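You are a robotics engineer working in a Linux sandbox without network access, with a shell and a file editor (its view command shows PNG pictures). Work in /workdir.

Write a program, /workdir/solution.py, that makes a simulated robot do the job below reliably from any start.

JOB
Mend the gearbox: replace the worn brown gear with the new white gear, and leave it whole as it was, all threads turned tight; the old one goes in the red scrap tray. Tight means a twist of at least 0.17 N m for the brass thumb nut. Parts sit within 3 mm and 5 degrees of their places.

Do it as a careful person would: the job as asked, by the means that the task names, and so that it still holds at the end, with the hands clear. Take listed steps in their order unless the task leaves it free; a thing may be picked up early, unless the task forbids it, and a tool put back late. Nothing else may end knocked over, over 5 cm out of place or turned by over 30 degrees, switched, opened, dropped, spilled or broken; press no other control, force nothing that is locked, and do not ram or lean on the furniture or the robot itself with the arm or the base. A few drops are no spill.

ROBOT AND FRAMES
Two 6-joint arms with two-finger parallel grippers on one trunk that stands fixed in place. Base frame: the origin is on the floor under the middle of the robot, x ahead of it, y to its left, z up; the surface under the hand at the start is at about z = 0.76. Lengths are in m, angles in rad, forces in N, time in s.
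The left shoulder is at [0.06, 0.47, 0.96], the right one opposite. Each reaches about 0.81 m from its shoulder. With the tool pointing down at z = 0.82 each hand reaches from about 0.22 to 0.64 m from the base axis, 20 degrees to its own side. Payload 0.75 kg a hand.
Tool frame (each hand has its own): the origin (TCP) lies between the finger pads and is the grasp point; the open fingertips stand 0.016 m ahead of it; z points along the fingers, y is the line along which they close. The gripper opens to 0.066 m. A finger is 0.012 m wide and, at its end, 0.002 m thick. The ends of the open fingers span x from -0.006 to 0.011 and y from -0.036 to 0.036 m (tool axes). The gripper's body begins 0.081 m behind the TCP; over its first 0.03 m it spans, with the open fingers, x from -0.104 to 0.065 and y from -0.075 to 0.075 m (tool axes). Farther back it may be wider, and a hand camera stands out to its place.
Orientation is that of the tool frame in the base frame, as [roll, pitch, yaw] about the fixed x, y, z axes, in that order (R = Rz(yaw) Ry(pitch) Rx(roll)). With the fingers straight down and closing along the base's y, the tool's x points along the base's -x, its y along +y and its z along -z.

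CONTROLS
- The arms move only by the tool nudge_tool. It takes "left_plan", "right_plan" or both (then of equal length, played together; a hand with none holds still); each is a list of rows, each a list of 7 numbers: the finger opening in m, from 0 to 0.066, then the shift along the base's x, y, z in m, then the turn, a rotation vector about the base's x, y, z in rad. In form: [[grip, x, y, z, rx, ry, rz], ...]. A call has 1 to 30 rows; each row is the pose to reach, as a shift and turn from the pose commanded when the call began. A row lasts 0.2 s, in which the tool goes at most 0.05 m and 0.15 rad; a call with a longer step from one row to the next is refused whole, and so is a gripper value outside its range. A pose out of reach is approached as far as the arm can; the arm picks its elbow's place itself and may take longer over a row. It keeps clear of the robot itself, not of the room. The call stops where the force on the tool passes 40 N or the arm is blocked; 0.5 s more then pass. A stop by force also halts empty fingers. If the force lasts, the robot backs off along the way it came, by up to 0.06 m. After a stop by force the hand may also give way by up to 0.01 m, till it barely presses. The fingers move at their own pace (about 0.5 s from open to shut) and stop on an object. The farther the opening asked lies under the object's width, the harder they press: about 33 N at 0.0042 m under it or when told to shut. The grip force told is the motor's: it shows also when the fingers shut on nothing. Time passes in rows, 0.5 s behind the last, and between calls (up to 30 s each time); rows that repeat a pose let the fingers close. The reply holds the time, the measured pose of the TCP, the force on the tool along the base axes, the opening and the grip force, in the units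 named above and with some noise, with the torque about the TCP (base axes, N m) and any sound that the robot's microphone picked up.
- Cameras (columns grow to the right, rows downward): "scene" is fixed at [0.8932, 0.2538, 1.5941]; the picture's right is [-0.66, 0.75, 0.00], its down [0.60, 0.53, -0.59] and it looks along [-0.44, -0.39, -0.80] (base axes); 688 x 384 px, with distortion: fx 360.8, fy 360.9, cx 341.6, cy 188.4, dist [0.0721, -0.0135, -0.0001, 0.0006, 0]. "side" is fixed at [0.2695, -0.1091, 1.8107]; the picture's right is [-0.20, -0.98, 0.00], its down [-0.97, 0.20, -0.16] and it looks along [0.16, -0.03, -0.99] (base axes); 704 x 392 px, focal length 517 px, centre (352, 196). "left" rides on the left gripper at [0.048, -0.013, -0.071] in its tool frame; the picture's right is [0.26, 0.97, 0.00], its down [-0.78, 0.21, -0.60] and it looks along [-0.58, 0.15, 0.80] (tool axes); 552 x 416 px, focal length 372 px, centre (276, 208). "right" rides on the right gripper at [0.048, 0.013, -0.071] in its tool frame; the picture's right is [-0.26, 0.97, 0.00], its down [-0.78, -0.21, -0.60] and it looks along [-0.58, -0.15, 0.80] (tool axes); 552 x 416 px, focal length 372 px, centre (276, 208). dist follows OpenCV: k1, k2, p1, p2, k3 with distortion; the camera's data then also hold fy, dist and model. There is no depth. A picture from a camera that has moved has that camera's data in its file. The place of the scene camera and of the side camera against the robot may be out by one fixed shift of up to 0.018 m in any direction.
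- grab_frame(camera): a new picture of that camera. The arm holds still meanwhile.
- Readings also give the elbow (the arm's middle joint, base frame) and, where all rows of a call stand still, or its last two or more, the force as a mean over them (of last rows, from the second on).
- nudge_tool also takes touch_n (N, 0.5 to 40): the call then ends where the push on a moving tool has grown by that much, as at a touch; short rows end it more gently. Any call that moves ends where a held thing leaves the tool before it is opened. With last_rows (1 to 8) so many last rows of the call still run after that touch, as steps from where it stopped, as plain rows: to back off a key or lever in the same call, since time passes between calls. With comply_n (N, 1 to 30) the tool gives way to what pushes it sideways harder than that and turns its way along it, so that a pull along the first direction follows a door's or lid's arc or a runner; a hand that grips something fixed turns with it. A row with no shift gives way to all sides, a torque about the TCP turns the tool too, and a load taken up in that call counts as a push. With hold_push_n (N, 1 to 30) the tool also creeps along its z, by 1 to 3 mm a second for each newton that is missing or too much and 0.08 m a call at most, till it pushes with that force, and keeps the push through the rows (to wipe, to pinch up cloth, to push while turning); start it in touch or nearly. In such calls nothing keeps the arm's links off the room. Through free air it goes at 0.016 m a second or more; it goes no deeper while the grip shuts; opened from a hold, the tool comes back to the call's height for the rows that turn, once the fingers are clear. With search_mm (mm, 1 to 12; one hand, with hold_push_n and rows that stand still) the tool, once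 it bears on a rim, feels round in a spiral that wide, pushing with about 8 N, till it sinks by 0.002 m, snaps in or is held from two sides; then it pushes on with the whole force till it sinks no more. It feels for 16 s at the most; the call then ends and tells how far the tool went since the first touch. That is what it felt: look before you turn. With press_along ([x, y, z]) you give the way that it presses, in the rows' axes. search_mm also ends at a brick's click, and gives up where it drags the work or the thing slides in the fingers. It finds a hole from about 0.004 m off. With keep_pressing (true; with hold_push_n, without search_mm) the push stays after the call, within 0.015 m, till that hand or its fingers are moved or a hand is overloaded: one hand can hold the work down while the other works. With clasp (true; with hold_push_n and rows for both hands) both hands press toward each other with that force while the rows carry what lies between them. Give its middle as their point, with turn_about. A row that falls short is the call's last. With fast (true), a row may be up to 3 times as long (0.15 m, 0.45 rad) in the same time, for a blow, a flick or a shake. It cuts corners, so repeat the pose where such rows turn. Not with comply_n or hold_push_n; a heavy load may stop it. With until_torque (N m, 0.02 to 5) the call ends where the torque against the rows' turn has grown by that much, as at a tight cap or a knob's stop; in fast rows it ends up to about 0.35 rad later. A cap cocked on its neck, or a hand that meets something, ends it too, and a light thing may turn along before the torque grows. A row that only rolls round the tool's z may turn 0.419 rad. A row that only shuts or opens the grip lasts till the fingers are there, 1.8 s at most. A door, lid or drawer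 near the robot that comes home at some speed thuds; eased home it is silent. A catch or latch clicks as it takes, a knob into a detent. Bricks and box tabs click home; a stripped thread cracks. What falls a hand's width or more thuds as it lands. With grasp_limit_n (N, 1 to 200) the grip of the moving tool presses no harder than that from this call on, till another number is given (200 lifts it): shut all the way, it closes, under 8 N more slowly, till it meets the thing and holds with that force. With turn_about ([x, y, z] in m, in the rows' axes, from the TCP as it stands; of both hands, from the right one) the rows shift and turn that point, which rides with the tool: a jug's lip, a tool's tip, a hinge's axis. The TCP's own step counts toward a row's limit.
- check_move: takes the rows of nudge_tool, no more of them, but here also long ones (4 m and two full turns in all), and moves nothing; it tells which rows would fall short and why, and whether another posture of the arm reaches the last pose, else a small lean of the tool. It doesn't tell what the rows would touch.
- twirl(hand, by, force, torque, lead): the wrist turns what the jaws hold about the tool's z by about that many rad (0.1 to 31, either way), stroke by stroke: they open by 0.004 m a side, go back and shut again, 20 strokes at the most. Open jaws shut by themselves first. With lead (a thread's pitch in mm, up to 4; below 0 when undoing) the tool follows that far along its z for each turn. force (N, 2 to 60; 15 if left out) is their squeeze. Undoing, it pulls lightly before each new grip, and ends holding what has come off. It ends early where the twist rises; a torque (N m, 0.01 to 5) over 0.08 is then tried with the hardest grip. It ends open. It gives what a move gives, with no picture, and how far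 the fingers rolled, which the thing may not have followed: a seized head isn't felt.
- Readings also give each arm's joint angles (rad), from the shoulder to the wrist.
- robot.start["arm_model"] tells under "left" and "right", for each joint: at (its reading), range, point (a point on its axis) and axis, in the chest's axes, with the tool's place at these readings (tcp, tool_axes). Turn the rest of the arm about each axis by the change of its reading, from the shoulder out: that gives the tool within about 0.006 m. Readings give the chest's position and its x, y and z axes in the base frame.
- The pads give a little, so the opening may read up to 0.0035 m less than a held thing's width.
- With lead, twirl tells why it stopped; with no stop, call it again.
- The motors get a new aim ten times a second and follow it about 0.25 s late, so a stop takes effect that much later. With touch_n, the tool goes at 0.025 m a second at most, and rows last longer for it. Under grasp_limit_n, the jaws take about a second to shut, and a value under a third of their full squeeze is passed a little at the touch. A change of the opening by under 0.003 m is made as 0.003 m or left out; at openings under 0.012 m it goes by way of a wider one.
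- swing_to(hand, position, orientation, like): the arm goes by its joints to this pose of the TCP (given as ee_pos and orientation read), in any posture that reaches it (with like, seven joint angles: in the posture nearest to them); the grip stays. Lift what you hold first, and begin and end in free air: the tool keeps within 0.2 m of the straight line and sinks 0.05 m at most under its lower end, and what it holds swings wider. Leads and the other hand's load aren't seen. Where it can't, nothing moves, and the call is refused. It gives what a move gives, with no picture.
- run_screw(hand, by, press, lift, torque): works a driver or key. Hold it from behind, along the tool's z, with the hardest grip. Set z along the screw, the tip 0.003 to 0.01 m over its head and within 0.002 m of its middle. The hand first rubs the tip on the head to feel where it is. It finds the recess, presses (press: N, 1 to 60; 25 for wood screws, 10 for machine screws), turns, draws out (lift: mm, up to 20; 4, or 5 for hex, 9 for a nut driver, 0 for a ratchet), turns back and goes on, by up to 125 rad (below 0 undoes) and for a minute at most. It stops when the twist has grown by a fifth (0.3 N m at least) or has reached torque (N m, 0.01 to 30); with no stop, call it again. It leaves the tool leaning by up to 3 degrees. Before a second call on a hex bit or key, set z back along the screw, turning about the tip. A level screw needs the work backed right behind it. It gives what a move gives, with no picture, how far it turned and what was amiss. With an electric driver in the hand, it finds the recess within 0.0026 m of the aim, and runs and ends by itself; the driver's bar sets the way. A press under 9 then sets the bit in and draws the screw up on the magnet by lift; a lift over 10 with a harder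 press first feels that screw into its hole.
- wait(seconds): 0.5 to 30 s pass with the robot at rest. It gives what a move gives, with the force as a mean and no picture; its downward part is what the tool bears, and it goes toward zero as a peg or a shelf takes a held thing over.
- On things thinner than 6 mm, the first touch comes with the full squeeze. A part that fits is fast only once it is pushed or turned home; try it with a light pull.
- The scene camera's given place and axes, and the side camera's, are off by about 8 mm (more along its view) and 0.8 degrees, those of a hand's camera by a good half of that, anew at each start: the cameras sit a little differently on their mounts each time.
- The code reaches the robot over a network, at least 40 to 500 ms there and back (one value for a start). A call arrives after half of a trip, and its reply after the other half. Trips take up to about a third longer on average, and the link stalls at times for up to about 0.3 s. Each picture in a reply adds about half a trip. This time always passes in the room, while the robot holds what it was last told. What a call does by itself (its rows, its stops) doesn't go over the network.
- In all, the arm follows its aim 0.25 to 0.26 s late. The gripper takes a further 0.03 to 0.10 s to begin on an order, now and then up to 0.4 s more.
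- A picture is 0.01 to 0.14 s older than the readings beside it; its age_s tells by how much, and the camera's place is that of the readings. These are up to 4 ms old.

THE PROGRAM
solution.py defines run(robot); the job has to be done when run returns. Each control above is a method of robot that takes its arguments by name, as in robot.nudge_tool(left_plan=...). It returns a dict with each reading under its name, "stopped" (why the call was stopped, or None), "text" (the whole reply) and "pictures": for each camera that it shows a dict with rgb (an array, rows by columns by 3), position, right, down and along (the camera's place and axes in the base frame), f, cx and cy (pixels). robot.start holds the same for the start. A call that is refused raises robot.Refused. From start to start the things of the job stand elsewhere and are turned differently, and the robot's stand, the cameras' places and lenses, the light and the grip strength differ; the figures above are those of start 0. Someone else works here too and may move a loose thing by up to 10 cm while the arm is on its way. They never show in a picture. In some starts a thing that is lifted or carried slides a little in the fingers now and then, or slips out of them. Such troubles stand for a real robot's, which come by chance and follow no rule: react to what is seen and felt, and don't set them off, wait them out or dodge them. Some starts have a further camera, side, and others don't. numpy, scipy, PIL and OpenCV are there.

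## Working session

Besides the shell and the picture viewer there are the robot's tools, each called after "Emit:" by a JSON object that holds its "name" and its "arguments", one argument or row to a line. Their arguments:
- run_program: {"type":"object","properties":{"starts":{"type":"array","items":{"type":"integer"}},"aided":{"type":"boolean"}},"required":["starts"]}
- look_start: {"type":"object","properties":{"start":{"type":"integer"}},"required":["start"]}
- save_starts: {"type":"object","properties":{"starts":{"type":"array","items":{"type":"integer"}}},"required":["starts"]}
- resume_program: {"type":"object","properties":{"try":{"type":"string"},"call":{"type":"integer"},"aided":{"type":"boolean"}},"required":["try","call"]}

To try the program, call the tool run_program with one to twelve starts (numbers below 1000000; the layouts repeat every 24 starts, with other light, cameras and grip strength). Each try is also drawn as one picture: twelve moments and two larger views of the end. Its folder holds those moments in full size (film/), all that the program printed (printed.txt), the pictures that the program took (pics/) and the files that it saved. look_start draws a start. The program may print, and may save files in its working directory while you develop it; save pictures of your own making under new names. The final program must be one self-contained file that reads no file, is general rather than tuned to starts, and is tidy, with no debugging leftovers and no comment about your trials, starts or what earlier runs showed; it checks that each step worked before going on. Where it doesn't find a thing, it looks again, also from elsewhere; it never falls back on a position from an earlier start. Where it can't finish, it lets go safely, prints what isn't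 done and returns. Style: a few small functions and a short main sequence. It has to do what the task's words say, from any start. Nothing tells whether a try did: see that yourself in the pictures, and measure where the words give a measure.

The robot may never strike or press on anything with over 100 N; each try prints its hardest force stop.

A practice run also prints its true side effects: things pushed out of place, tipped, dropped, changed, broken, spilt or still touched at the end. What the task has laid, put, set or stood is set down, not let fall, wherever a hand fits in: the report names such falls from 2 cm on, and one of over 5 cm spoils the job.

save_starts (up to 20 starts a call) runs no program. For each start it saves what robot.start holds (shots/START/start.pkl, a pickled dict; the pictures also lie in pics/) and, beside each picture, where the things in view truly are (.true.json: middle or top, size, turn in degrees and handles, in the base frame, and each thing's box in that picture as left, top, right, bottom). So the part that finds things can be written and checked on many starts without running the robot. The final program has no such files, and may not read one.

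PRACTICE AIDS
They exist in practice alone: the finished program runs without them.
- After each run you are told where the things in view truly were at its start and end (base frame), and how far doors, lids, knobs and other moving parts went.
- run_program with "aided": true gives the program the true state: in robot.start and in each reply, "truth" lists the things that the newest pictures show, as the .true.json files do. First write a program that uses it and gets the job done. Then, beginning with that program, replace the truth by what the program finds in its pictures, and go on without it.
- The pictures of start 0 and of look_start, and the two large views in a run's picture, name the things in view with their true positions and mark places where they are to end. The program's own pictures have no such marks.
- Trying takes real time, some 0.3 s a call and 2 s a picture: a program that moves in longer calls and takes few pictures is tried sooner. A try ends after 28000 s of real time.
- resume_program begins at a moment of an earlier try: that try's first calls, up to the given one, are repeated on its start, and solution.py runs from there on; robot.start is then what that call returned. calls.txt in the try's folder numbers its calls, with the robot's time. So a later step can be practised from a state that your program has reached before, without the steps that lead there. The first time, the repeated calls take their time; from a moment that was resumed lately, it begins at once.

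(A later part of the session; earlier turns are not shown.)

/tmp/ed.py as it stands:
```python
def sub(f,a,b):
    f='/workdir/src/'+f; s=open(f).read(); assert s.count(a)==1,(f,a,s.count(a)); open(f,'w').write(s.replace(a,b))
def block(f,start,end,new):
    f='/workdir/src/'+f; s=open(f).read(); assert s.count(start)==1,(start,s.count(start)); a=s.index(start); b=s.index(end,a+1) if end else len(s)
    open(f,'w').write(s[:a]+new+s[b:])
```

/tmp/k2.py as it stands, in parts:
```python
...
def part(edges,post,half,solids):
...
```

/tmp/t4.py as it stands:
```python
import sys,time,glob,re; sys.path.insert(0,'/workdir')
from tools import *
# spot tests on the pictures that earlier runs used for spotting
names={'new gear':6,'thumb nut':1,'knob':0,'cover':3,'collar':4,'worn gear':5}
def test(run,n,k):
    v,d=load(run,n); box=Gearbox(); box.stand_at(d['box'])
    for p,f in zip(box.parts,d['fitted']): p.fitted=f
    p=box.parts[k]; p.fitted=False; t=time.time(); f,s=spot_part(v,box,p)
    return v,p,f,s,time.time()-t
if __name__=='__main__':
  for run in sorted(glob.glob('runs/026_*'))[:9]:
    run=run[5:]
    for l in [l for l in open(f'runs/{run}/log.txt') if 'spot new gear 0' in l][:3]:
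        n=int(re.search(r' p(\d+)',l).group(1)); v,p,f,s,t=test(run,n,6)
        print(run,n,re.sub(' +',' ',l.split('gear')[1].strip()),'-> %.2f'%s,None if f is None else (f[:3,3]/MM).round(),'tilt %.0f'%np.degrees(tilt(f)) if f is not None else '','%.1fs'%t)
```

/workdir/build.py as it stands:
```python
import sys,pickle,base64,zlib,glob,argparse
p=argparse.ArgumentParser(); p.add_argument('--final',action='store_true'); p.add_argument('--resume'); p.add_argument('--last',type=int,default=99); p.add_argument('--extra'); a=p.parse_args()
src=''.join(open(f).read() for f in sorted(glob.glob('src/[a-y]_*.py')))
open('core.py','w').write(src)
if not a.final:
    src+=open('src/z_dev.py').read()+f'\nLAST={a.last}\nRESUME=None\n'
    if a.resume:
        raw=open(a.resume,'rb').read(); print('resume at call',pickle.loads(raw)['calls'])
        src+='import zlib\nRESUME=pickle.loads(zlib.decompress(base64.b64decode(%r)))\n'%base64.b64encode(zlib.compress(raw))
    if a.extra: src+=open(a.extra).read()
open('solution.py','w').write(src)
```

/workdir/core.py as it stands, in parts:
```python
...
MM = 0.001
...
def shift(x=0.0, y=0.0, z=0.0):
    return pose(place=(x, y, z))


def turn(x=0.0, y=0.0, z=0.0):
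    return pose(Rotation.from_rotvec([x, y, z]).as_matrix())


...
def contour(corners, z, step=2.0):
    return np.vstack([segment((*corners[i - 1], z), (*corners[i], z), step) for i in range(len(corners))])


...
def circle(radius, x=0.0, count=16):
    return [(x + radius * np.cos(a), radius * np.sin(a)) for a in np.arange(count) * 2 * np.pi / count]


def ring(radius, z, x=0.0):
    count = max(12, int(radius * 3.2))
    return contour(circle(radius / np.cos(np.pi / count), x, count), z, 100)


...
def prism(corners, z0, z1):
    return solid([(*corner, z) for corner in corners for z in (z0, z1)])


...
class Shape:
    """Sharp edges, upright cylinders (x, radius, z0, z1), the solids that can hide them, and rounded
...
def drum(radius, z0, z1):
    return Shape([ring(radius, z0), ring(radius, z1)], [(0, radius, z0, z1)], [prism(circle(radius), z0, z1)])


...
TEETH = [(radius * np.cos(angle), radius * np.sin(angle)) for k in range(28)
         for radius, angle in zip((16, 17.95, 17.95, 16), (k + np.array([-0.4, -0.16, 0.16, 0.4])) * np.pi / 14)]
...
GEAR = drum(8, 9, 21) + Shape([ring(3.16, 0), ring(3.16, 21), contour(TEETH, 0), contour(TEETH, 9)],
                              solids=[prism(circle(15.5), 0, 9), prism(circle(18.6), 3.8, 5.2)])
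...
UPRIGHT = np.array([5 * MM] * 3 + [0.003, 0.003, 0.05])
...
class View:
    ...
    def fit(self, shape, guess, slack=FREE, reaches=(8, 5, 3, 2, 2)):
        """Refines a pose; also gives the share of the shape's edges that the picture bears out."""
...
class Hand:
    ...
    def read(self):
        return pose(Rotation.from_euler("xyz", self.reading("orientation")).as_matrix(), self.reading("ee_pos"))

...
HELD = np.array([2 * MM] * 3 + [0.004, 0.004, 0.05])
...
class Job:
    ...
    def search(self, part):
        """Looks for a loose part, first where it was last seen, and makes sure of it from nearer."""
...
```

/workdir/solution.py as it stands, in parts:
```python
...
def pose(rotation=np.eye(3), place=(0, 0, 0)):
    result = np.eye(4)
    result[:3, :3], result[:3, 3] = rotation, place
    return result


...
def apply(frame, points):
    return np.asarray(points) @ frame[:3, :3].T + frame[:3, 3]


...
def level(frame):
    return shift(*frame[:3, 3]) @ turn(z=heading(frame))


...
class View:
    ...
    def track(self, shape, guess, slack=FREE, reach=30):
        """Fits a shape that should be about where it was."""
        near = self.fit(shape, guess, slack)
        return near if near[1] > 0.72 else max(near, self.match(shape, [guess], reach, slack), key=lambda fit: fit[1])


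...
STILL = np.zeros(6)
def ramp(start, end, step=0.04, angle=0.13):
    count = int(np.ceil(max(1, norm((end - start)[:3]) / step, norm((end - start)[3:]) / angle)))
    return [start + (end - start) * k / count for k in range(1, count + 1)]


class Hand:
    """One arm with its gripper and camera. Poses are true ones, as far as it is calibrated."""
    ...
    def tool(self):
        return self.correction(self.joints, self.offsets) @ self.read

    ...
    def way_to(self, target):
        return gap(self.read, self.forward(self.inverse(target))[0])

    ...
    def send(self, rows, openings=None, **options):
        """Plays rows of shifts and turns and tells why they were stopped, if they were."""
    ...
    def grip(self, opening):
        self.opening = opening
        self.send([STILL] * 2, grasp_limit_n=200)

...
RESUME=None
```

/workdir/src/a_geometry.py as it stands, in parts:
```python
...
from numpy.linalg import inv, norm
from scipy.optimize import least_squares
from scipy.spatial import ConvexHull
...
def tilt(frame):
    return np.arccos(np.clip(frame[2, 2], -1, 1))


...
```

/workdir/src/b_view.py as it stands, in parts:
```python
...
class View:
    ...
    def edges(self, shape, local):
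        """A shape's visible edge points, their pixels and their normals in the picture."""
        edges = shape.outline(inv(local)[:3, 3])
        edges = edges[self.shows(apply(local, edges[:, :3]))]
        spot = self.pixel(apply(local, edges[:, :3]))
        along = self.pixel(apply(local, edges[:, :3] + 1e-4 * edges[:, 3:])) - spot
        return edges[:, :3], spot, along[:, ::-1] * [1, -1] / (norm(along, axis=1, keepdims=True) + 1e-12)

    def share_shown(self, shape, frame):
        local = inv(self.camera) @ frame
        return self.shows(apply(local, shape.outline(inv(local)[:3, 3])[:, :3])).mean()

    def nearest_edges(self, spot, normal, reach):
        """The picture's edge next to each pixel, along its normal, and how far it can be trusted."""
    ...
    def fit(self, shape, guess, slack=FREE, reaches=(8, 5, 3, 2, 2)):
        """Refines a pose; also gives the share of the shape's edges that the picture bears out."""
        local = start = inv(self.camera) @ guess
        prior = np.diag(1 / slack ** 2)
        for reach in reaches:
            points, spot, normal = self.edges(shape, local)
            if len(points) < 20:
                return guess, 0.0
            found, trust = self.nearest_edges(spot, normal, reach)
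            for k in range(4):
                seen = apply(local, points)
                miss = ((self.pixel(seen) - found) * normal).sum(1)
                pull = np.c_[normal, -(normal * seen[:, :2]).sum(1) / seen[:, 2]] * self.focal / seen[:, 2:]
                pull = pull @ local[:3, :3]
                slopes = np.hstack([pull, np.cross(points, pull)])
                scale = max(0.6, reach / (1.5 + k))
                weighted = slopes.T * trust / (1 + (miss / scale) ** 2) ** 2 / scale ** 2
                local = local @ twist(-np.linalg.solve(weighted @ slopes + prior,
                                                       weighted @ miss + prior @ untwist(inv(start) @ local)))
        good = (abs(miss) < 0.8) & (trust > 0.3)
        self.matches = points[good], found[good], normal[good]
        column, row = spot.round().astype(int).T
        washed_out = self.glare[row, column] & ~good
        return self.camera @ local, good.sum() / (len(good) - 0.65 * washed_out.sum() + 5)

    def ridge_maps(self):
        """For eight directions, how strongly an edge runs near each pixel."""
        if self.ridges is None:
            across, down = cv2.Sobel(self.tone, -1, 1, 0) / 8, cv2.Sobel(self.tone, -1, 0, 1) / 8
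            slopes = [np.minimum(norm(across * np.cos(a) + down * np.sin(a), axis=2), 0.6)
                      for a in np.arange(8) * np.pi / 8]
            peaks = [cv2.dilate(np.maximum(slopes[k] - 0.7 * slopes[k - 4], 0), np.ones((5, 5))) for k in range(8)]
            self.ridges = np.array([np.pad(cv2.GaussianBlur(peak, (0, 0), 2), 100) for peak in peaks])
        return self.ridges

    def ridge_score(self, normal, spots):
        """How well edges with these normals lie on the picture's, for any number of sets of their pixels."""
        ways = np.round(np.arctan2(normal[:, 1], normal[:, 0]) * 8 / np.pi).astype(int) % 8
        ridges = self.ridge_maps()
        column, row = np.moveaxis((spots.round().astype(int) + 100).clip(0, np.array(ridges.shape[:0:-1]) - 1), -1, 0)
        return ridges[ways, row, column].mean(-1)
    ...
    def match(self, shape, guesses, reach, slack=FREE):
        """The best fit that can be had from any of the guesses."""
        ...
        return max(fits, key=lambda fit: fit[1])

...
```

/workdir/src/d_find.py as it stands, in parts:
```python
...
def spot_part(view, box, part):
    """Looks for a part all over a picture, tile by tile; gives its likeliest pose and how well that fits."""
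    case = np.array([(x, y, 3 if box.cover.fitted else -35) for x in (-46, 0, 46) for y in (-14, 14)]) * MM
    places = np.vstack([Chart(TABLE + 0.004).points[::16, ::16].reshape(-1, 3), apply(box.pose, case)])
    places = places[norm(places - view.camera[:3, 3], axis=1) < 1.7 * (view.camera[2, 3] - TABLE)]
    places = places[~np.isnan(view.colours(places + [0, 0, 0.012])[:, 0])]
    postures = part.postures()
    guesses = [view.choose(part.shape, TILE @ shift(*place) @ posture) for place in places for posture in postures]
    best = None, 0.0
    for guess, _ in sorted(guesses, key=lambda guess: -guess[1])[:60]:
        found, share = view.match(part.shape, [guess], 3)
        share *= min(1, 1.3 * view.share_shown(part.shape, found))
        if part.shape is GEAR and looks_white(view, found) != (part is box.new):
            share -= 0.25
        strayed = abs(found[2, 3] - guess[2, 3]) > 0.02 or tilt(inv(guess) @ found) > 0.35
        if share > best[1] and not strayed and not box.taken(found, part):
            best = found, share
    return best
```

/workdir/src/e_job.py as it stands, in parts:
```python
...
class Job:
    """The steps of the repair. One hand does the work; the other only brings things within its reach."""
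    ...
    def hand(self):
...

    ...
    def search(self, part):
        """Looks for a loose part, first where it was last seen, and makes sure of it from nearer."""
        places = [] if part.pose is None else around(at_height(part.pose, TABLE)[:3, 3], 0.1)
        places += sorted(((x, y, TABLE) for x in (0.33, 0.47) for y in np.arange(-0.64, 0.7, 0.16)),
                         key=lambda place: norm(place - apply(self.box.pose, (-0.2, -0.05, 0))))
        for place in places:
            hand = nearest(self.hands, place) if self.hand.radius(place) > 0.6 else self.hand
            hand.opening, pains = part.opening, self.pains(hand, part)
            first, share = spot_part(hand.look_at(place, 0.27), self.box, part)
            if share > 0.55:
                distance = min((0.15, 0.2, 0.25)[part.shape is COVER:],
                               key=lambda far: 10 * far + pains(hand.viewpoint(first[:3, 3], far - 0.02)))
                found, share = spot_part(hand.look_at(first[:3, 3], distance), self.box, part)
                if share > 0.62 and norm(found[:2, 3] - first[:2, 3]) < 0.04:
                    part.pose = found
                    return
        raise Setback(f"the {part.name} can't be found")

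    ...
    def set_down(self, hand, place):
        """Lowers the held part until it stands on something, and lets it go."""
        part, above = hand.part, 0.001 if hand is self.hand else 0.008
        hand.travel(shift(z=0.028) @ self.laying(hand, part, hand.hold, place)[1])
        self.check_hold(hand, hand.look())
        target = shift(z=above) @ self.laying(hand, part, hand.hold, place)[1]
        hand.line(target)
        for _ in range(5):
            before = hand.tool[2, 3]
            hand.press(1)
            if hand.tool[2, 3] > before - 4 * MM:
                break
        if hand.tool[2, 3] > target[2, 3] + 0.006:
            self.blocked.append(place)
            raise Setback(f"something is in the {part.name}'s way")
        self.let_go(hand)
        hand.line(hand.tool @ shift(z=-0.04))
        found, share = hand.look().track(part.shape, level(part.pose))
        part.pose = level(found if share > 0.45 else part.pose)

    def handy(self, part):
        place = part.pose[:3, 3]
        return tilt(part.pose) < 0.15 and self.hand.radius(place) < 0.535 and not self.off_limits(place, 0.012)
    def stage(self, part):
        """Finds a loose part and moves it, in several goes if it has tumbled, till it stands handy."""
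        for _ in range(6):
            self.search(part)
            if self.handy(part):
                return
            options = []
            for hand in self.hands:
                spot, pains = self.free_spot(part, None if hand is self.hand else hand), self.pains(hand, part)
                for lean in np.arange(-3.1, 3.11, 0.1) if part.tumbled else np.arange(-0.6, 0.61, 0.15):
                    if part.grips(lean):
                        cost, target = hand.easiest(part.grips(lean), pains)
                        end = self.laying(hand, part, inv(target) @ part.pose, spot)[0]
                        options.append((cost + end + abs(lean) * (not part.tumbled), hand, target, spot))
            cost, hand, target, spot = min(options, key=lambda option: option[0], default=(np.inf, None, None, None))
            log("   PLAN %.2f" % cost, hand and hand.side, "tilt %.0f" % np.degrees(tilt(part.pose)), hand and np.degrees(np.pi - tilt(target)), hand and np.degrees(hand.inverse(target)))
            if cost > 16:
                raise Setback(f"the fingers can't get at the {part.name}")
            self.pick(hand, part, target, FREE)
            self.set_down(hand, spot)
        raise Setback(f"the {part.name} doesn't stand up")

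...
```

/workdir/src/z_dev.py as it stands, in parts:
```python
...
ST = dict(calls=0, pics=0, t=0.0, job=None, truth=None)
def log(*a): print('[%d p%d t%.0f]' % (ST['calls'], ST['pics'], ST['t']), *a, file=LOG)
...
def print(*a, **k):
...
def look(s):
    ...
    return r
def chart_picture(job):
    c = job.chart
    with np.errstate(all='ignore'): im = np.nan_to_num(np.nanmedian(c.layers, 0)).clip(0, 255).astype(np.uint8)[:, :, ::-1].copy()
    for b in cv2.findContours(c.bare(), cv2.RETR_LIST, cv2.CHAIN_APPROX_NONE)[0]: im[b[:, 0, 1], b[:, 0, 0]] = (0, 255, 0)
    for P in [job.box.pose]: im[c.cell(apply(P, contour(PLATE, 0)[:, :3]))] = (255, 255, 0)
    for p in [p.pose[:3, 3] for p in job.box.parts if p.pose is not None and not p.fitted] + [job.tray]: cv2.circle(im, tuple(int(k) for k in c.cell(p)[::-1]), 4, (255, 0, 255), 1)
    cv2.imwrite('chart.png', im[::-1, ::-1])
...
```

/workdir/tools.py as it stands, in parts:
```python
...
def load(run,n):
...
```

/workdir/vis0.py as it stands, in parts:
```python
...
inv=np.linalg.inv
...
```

View /workdir/v/a.png

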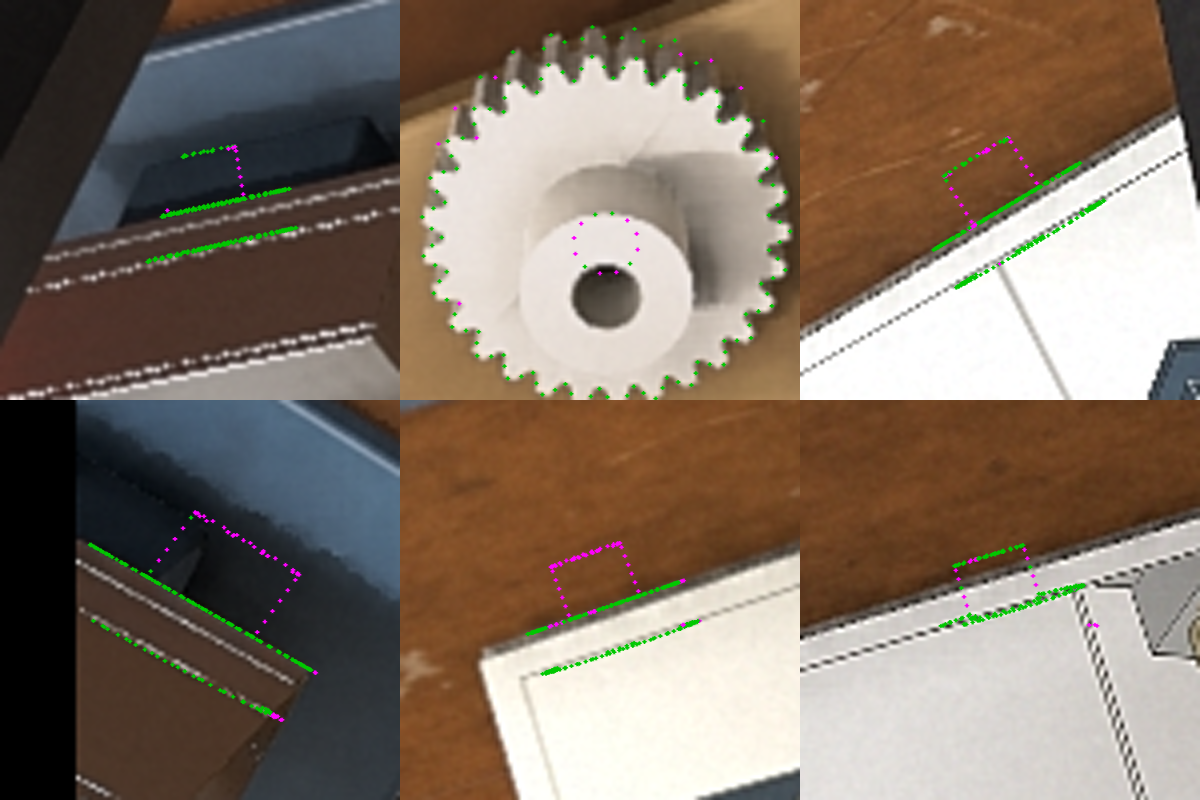

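```bash
cd /workdir; cat > /tmp/e4.py <<'E'
exec(open('/tmp/ed.py').read())
sub('a_geometry.py','from scipy.optimize','from scipy.linalg import eigvalsh\nfrom scipy.optimize')
sub('b_view.py','''        good = (abs(miss) < 0.8) & (trust > 0.3)
        self.matches = points[good], found[good], normal[good]
        column, row = spot.round().astype(int).T
        washed_out = self.glare[row, column] & ~good
        return self.camera @ local, good.sum() / (len(good) - 0.65 * washed_out.sum() + 5)
''','''        good = (abs(miss) < 0.8) & (trust > 0.3)
        self.matches = points[good], found[good], normal[good]
        return self.camera @ local, good.sum() / (self.weights(spot, good).sum() + 5)

    def weights(self, spot, good):
        """An edge that is missed counts for little where the picture is washed out."""
        column, row = spot.round().astype(int).T
        return np.where(self.glare[row, column] & ~good, 0.35, 1)

    def proof(self, shape, frame):
        """A stricter share, for things that may be anywhere: edges of every direction have to be borne out,
        and many edges count for more than few."""
        points, spot, normal = self.edges(shape, inv(self.camera) @ frame)
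        if len(points) < 20:
            return 0.0
        found, trust = self.nearest_edges(spot, normal, 2)
        good = (norm(found - spot, axis=1) < 0.8) & (trust > 0.3)
        crowd = (norm(spot[:, None] - spot, axis=2) < 1.5).sum(1)
        return eigvalsh(normal.T * (good / crowd) @ normal,
                        normal.T * (self.weights(spot, good) / crowd) @ normal + 8 * np.eye(2))[0]
''')
sub('d_find.py','''        found, share = view.match(part.shape, [guess], 3)
        share *= min(1, 1.3 * view.share_shown(part.shape, found))
''','''        found = view.match(part.shape, [guess], 3)[0]
        share = view.proof(part.shape, found) * min(1, 1.3 * view.share_shown(part.shape, found))
        share -= 0.05 * (tilt(found) > 0.8)
''')
E
python /tmp/e4.py && python build.py && sed -i 's/\[:9\]/[:12]/' /tmp/t4.py && python /tmp/t4.py
```

```text
026_start100 22 0.93 at [298.3 368.5 767. ] tilt 0.1 -> 0.83 [298. 368. 767.] tilt 0 3.6s
026_start100 23 0.89 at [297.3 368.7 766.7] tilt 0.3 -> 0.80 [297. 369. 767.] tilt 0 2.7s
026_start101 18 0.20 at [504.6 -9.5 768.1] tilt 1.0 -> 0.18 [536. -12. 783.] tilt 129 3.1s
026_start101 19 0.57 at [641. -48.4 767.1] tilt 31.7 -> 0.29 [ 533. -218.  771.] tilt 24 3.8s
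026_start101 21 0.27 at [387.7 72.2 766.2] tilt 24.2 -> 0.17 [388.  76. 772.] tilt 25 2.8s
026_start102 18 0.37 at [439.3 193.2 768.2] tilt 1.8 -> 0.32 [442. 193. 766.] tilt 2 2.7s
026_start102 19 0.81 at [439.5 195.5 771. ] tilt 1.5 -> 0.77 [440. 195. 770.] tilt 1 3.3s
026_start102 20 0.84 at [440. 193.8 768.9] tilt 1.8 -> 0.81 [440. 194. 769.] tilt 2 2.5s
026_start104 18 0.80 at [419.9 53.7 766. ] tilt 0.2 -> 0.69 [420.  54. 765.] tilt 0 3.7s
026_start104 19 0.83 at [419.6 55.5 766.4] tilt 0.1 -> 0.75 [420.  56. 766.] tilt 0 2.6s
026_start105 23 0.44 at [628. 158.3 763.2] tilt 24.6 -> 0.28 [635. 158. 762.] tilt 31 3.1s
026_start105 24 0.71 at [305.2 102.5 772.4] tilt 1.5 -> 0.62 [305. 102. 772.] tilt 2 3.1s
026_start105 25 0.92 at [324.2 130.6 768.8] tilt 1.6 -> 0.82 [324. 131. 769.] tilt 2 2.4s
026_start106 18 0.38 at [625. -36.3 765.8] tilt 22.9 -> 0.26 [599. 103. 768.] tilt 21 3.4s
026_start106 19 0.69 at [370.5 95.6 767.3] tilt 0.4 -> 0.59 [371.  96. 767.] tilt 0 3.6s
026_start106 20 0.85 at [372. 95.7 767.4] tilt 0.1 -> 0.74 [372.  96. 767.] tilt 0 2.6s
026_start107 18 0.06 at [533.6 -2.4 762.7] tilt 23.5 -> 0.17 [533. -13. 772.] tilt 22 3.1s
026_start107 19 0.94 at [322.6 148.6 770.9] tilt 2.0 -> 0.83 [323. 149. 771.] tilt 2 3.2s
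026_start107 20 0.91 at [320.6 149.8 768.7] tilt 1.8 -> 0.83 [321. 150. 769.] tilt 2 2.6s
026_start114 18 0.94 at [398.6 122.9 773.8] tilt 4.1 -> 0.85 [399. 123. 774.] tilt 4 3.3s
026_start114 19 0.93 at [402. 128.6 768.9] tilt 3.6 -> 0.82 [402. 129. 769.] tilt 4 2.6s
026_start120 18 0.83 at [455.2 32.3 765. ] tilt 28.5 -> 0.71 [455.  32. 765.] tilt 28 3.5s
026_start120 19 0.89 at [457.4 27.4 765.8] tilt 28.6 -> 0.77 [457.  27. 766.] tilt 29 2.8s
026_start121 23 0.73 at [470.5 284.4 766.3] tilt 0.7 -> 0.59 [470. 285. 767.] tilt 0 3.7s
026_start121 24 0.88 at [471.8 284.8 767.5] tilt 0.2 -> 0.78 [472. 285. 767.] tilt 0 2.4s
026_start122 18 0.40 at [ 545.9 -174. 764.5] tilt 23.8 -> 0.28 [ 483. -122.  772.] tilt 26 3.5s
026_start122 19 0.30 at [617.4 134.5 762.8] tilt 24.1 -> 0.16 [633. 128. 768.] tilt 21 3.0s
026_start122 20 0.60 at [371.3 158.4 767.6] tilt 0.3 -> 0.54 [372. 161. 765.] tilt 1 3.5s
```

```bash
cd /workdir; cat > /tmp/t6.py <<'E'
import sys,time,glob,re; sys.path.insert(0,'/workdir')
from tools import *
OLD=drum(8, 9, 21) + Shape([ring(3.16, 21), contour(TEETH, 9), contour(TEETH, 0)[2::4]],solids=[prism(circle(15.5), 0, 9)])
import core
for run in sorted(glob.glob('runs/026_*')):
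    run=run[5:]; out={'worn':[],'new':[],'pin':[],'table':[]}
    for l in open(f'runs/{run}/log.txt'):
        m=re.search(r' p(\d+) .*(fit|match|track) GEAR (\S+) at \[(.*?)\] tilt (\S+) yaw (\S+)',l)
        if not m or float(m.group(3))<.3: continue
        v,d=load(run,int(m.group(1)))
        if d['part']: P=d['tool']@d['hold']; sl=HELD; k=d['part'].split()[0]
        else: P=shift(*np.array(m.group(4).split(),float)*MM)@turn(z=np.radians(float(m.group(6)))); sl=UPRIGHT; k='pin' if m.group(2)=='match' else 'table'
        if m.group(2)=='fit' and not d['part'] or float(m.group(5))>8: continue
        a=max((v.fit(OLD,P@turn(z=z),sl,(4,3,2,2)) for z in (0,.075,.15)),key=lambda f:f[1]); b=max((v.fit(GEAR,P@turn(z=z),sl,(4,3,2,2)) for z in (0,.075,.15)),key=lambda f:f[1])
        out[k].append((a[1],b[1],(b[0]-a[0])[2,3]/MM,norm((b[0]-a[0])[:2,3])/MM))
    print(run,' | '.join('%s %.2f>%.2f dz %.1f dxy %.1f'%(k,min(np.array(x)[:,0]),min(np.array(x)[:,1]),np.mean(np.array(x)[:,2]),np.max(np.array(x)[:,3])) for k,x in out.items() if x))
E
python /tmp/t6.py
```

```text
026_start100 worn 0.70>0.66 dz -0.0 dxy 0.0 | new 0.80>0.81 dz -0.0 dxy 0.0 | pin 0.71>0.74 dz 0.0 dxy 0.0 | table 0.75>0.75 dz -0.0 dxy 0.0
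026_start101 worn 0.61>0.64 dz -0.1 dxy 0.1 | new 0.34>0.32 dz -0.0 dxy 0.2 | pin 0.65>0.64 dz -0.0 dxy 0.0 | table 0.57>0.62 dz -0.2 dxy 0.2
026_start102 new 0.83>0.81 dz -0.0 dxy 0.0 | table 0.78>0.79 dz -0.0 dxy 0.0
026_start103 
026_start104 worn 0.70>0.72 dz -0.1 dxy 0.1 | new 0.75>0.74 dz -0.0 dxy 0.1 | pin 0.76>0.76 dz 0.0 dxy 0.0 | table 0.67>0.67 dz -0.1 dxy 0.1
026_start105 worn 0.52>0.47 dz 0.1 dxy 0.1 | new 0.78>0.77 dz -0.0 dxy 0.0 | pin 0.77>0.77 dz -0.0 dxy 0.0 | table 0.79>0.82 dz -0.0 dxy 0.0
026_start106 worn 0.64>0.65 dz -0.0 dxy 0.0 | new 0.72>0.73 dz -0.0 dxy 0.0 | pin 0.64>0.66 dz -0.0 dxy 0.0 | table 0.58>0.55 dz -0.0 dxy 0.3
026_start107 worn 0.61>0.63 dz 0.0 dxy 0.0 | new 0.76>0.75 dz -0.0 dxy 0.0 | pin 0.65>0.67 dz 0.0 dxy 0.0 | table 0.73>0.75 dz -0.0 dxy 0.0
026_start114 new 0.83>0.86 dz -0.0 dxy 0.0 | table 0.64>0.64 dz -0.1 dxy 0.1
026_start120 worn 0.62>0.61 dz -0.0 dxy 0.1 | new 0.23>0.20 dz -0.1 dxy 0.1 | pin 0.58>0.63 dz -0.0 dxy 0.0 | table 0.72>0.78 dz -0.0 dxy 0.0
026_start121 worn 0.64>0.60 dz -0.1 dxy 0.1 | new 0.81>0.81 dz -0.0 dxy 0.1 | pin 0.73>0.74 dz 0.0 dxy 0.0 | table 0.75>0.78 dz -0.0 dxy 0.0
026_start122 worn 0.66>0.70 dz 0.1 dxy 0.0 | new 0.79>0.77 dz -0.0 dxy 0.0 | pin 0.81>0.85 dz -0.0 dxy 0.0 | table 0.78>0.79 dz -0.0 dxy 0.0
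```

```bash
cd /workdir; cat > /tmp/e5.py <<'E'
exec(open('/tmp/ed.py').read())
sub('e_job.py','            if share > 0.55:\n                distance','            if share > 0.4:\n                distance')
sub('e_job.py','if share > 0.62 and norm(found','if share > 0.48 and norm(found')
sub('e_job.py','''        """Lowers the held part until it stands on something, and lets it go."""''','''        """Lowers the held part until it bears on something, lets it go, and tells whether it stands upright."""''')
sub('e_job.py','''        found, share = hand.look().track(part.shape, level(part.pose))
        part.pose = level(found if share > 0.45 else part.pose)
''','''        found, share = hand.look().track(part.shape, level(part.pose))
        upright = share > 0.45 and tilt(part.pose) < 0.15
        part.pose = level(found if upright else part.pose)
        return upright
''')
sub('e_job.py','''            self.set_down(hand, spot)
        raise''','''            if self.set_down(hand, spot) and self.handy(part):
                return
        raise''')
sub('z_dev.py','''def chart_picture''','''_search = Job.search
def search(s, part):
    _search(s, part); log('   FOUND', part.name, part.pose[:3, 3] * 1000, 'tilt %.0f' % np.degrees(tilt(part.pose)), 'G', apply(inv(s.box.pose), part.pose[:3, 3]) * 1000)
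Job.search = search
def chart_picture''')
E
python /tmp/e5.py; cat > drop.py <<'E'
import random, zlib
CHOICE=list(range(2,14)); COUNT=3
_attempt = Job.attempt
def attempt(s, step, *parts):
    ST['step'] = ST.get('step', (RESUME['step'] if RESUME else 0) - 1) + 1
    if 'rng' not in ST:
        ST['rng'] = random.Random(zlib.crc32(next(iter(s.hand.robot.start['pictures'].values()))['rgb'].tobytes()))
        ST['drops'] = set(ST['rng'].sample(CHOICE, COUNT)); log('DROPS', ST['drops'])
    ST['armed'] = ST['step'] in ST['drops']
    return _attempt(s, step, *parts)
Job.attempt = attempt
_go = Hand.go
def go(s, *targets, **k):
    if not (s.part and ST.get('armed')): return _go(s, *targets, **k)
    rows = [STILL]
    for t in targets: rows += ramp(rows[-1], s.way_to(t), 0.04)
    rows = rows[1:28]
    if len(rows) < 4: return _go(s, *targets, **k)
    ST['armed'] = False; n = ST['rng'].randint(1, len(rows) - 1); part = s.part; s.part = None
    s.send(rows[:n + 1] + rows[n:n + 1], [0] * n + [0.066] * 2); s.part = part
    print('DROP', part.name, 'step', ST['step'], 'at', np.round(s.tool[:3, 3] * 1000), 'G', np.round(apply(inv(ST['job'].box.pose), s.tool[:3, 3]) * 1000))
    s.grip(0)
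Hand.go = go
E
python build.py --extra drop.py; python -c "
import ast;ast.parse(open('solution.py').read())"
```

```text
(no output)
```

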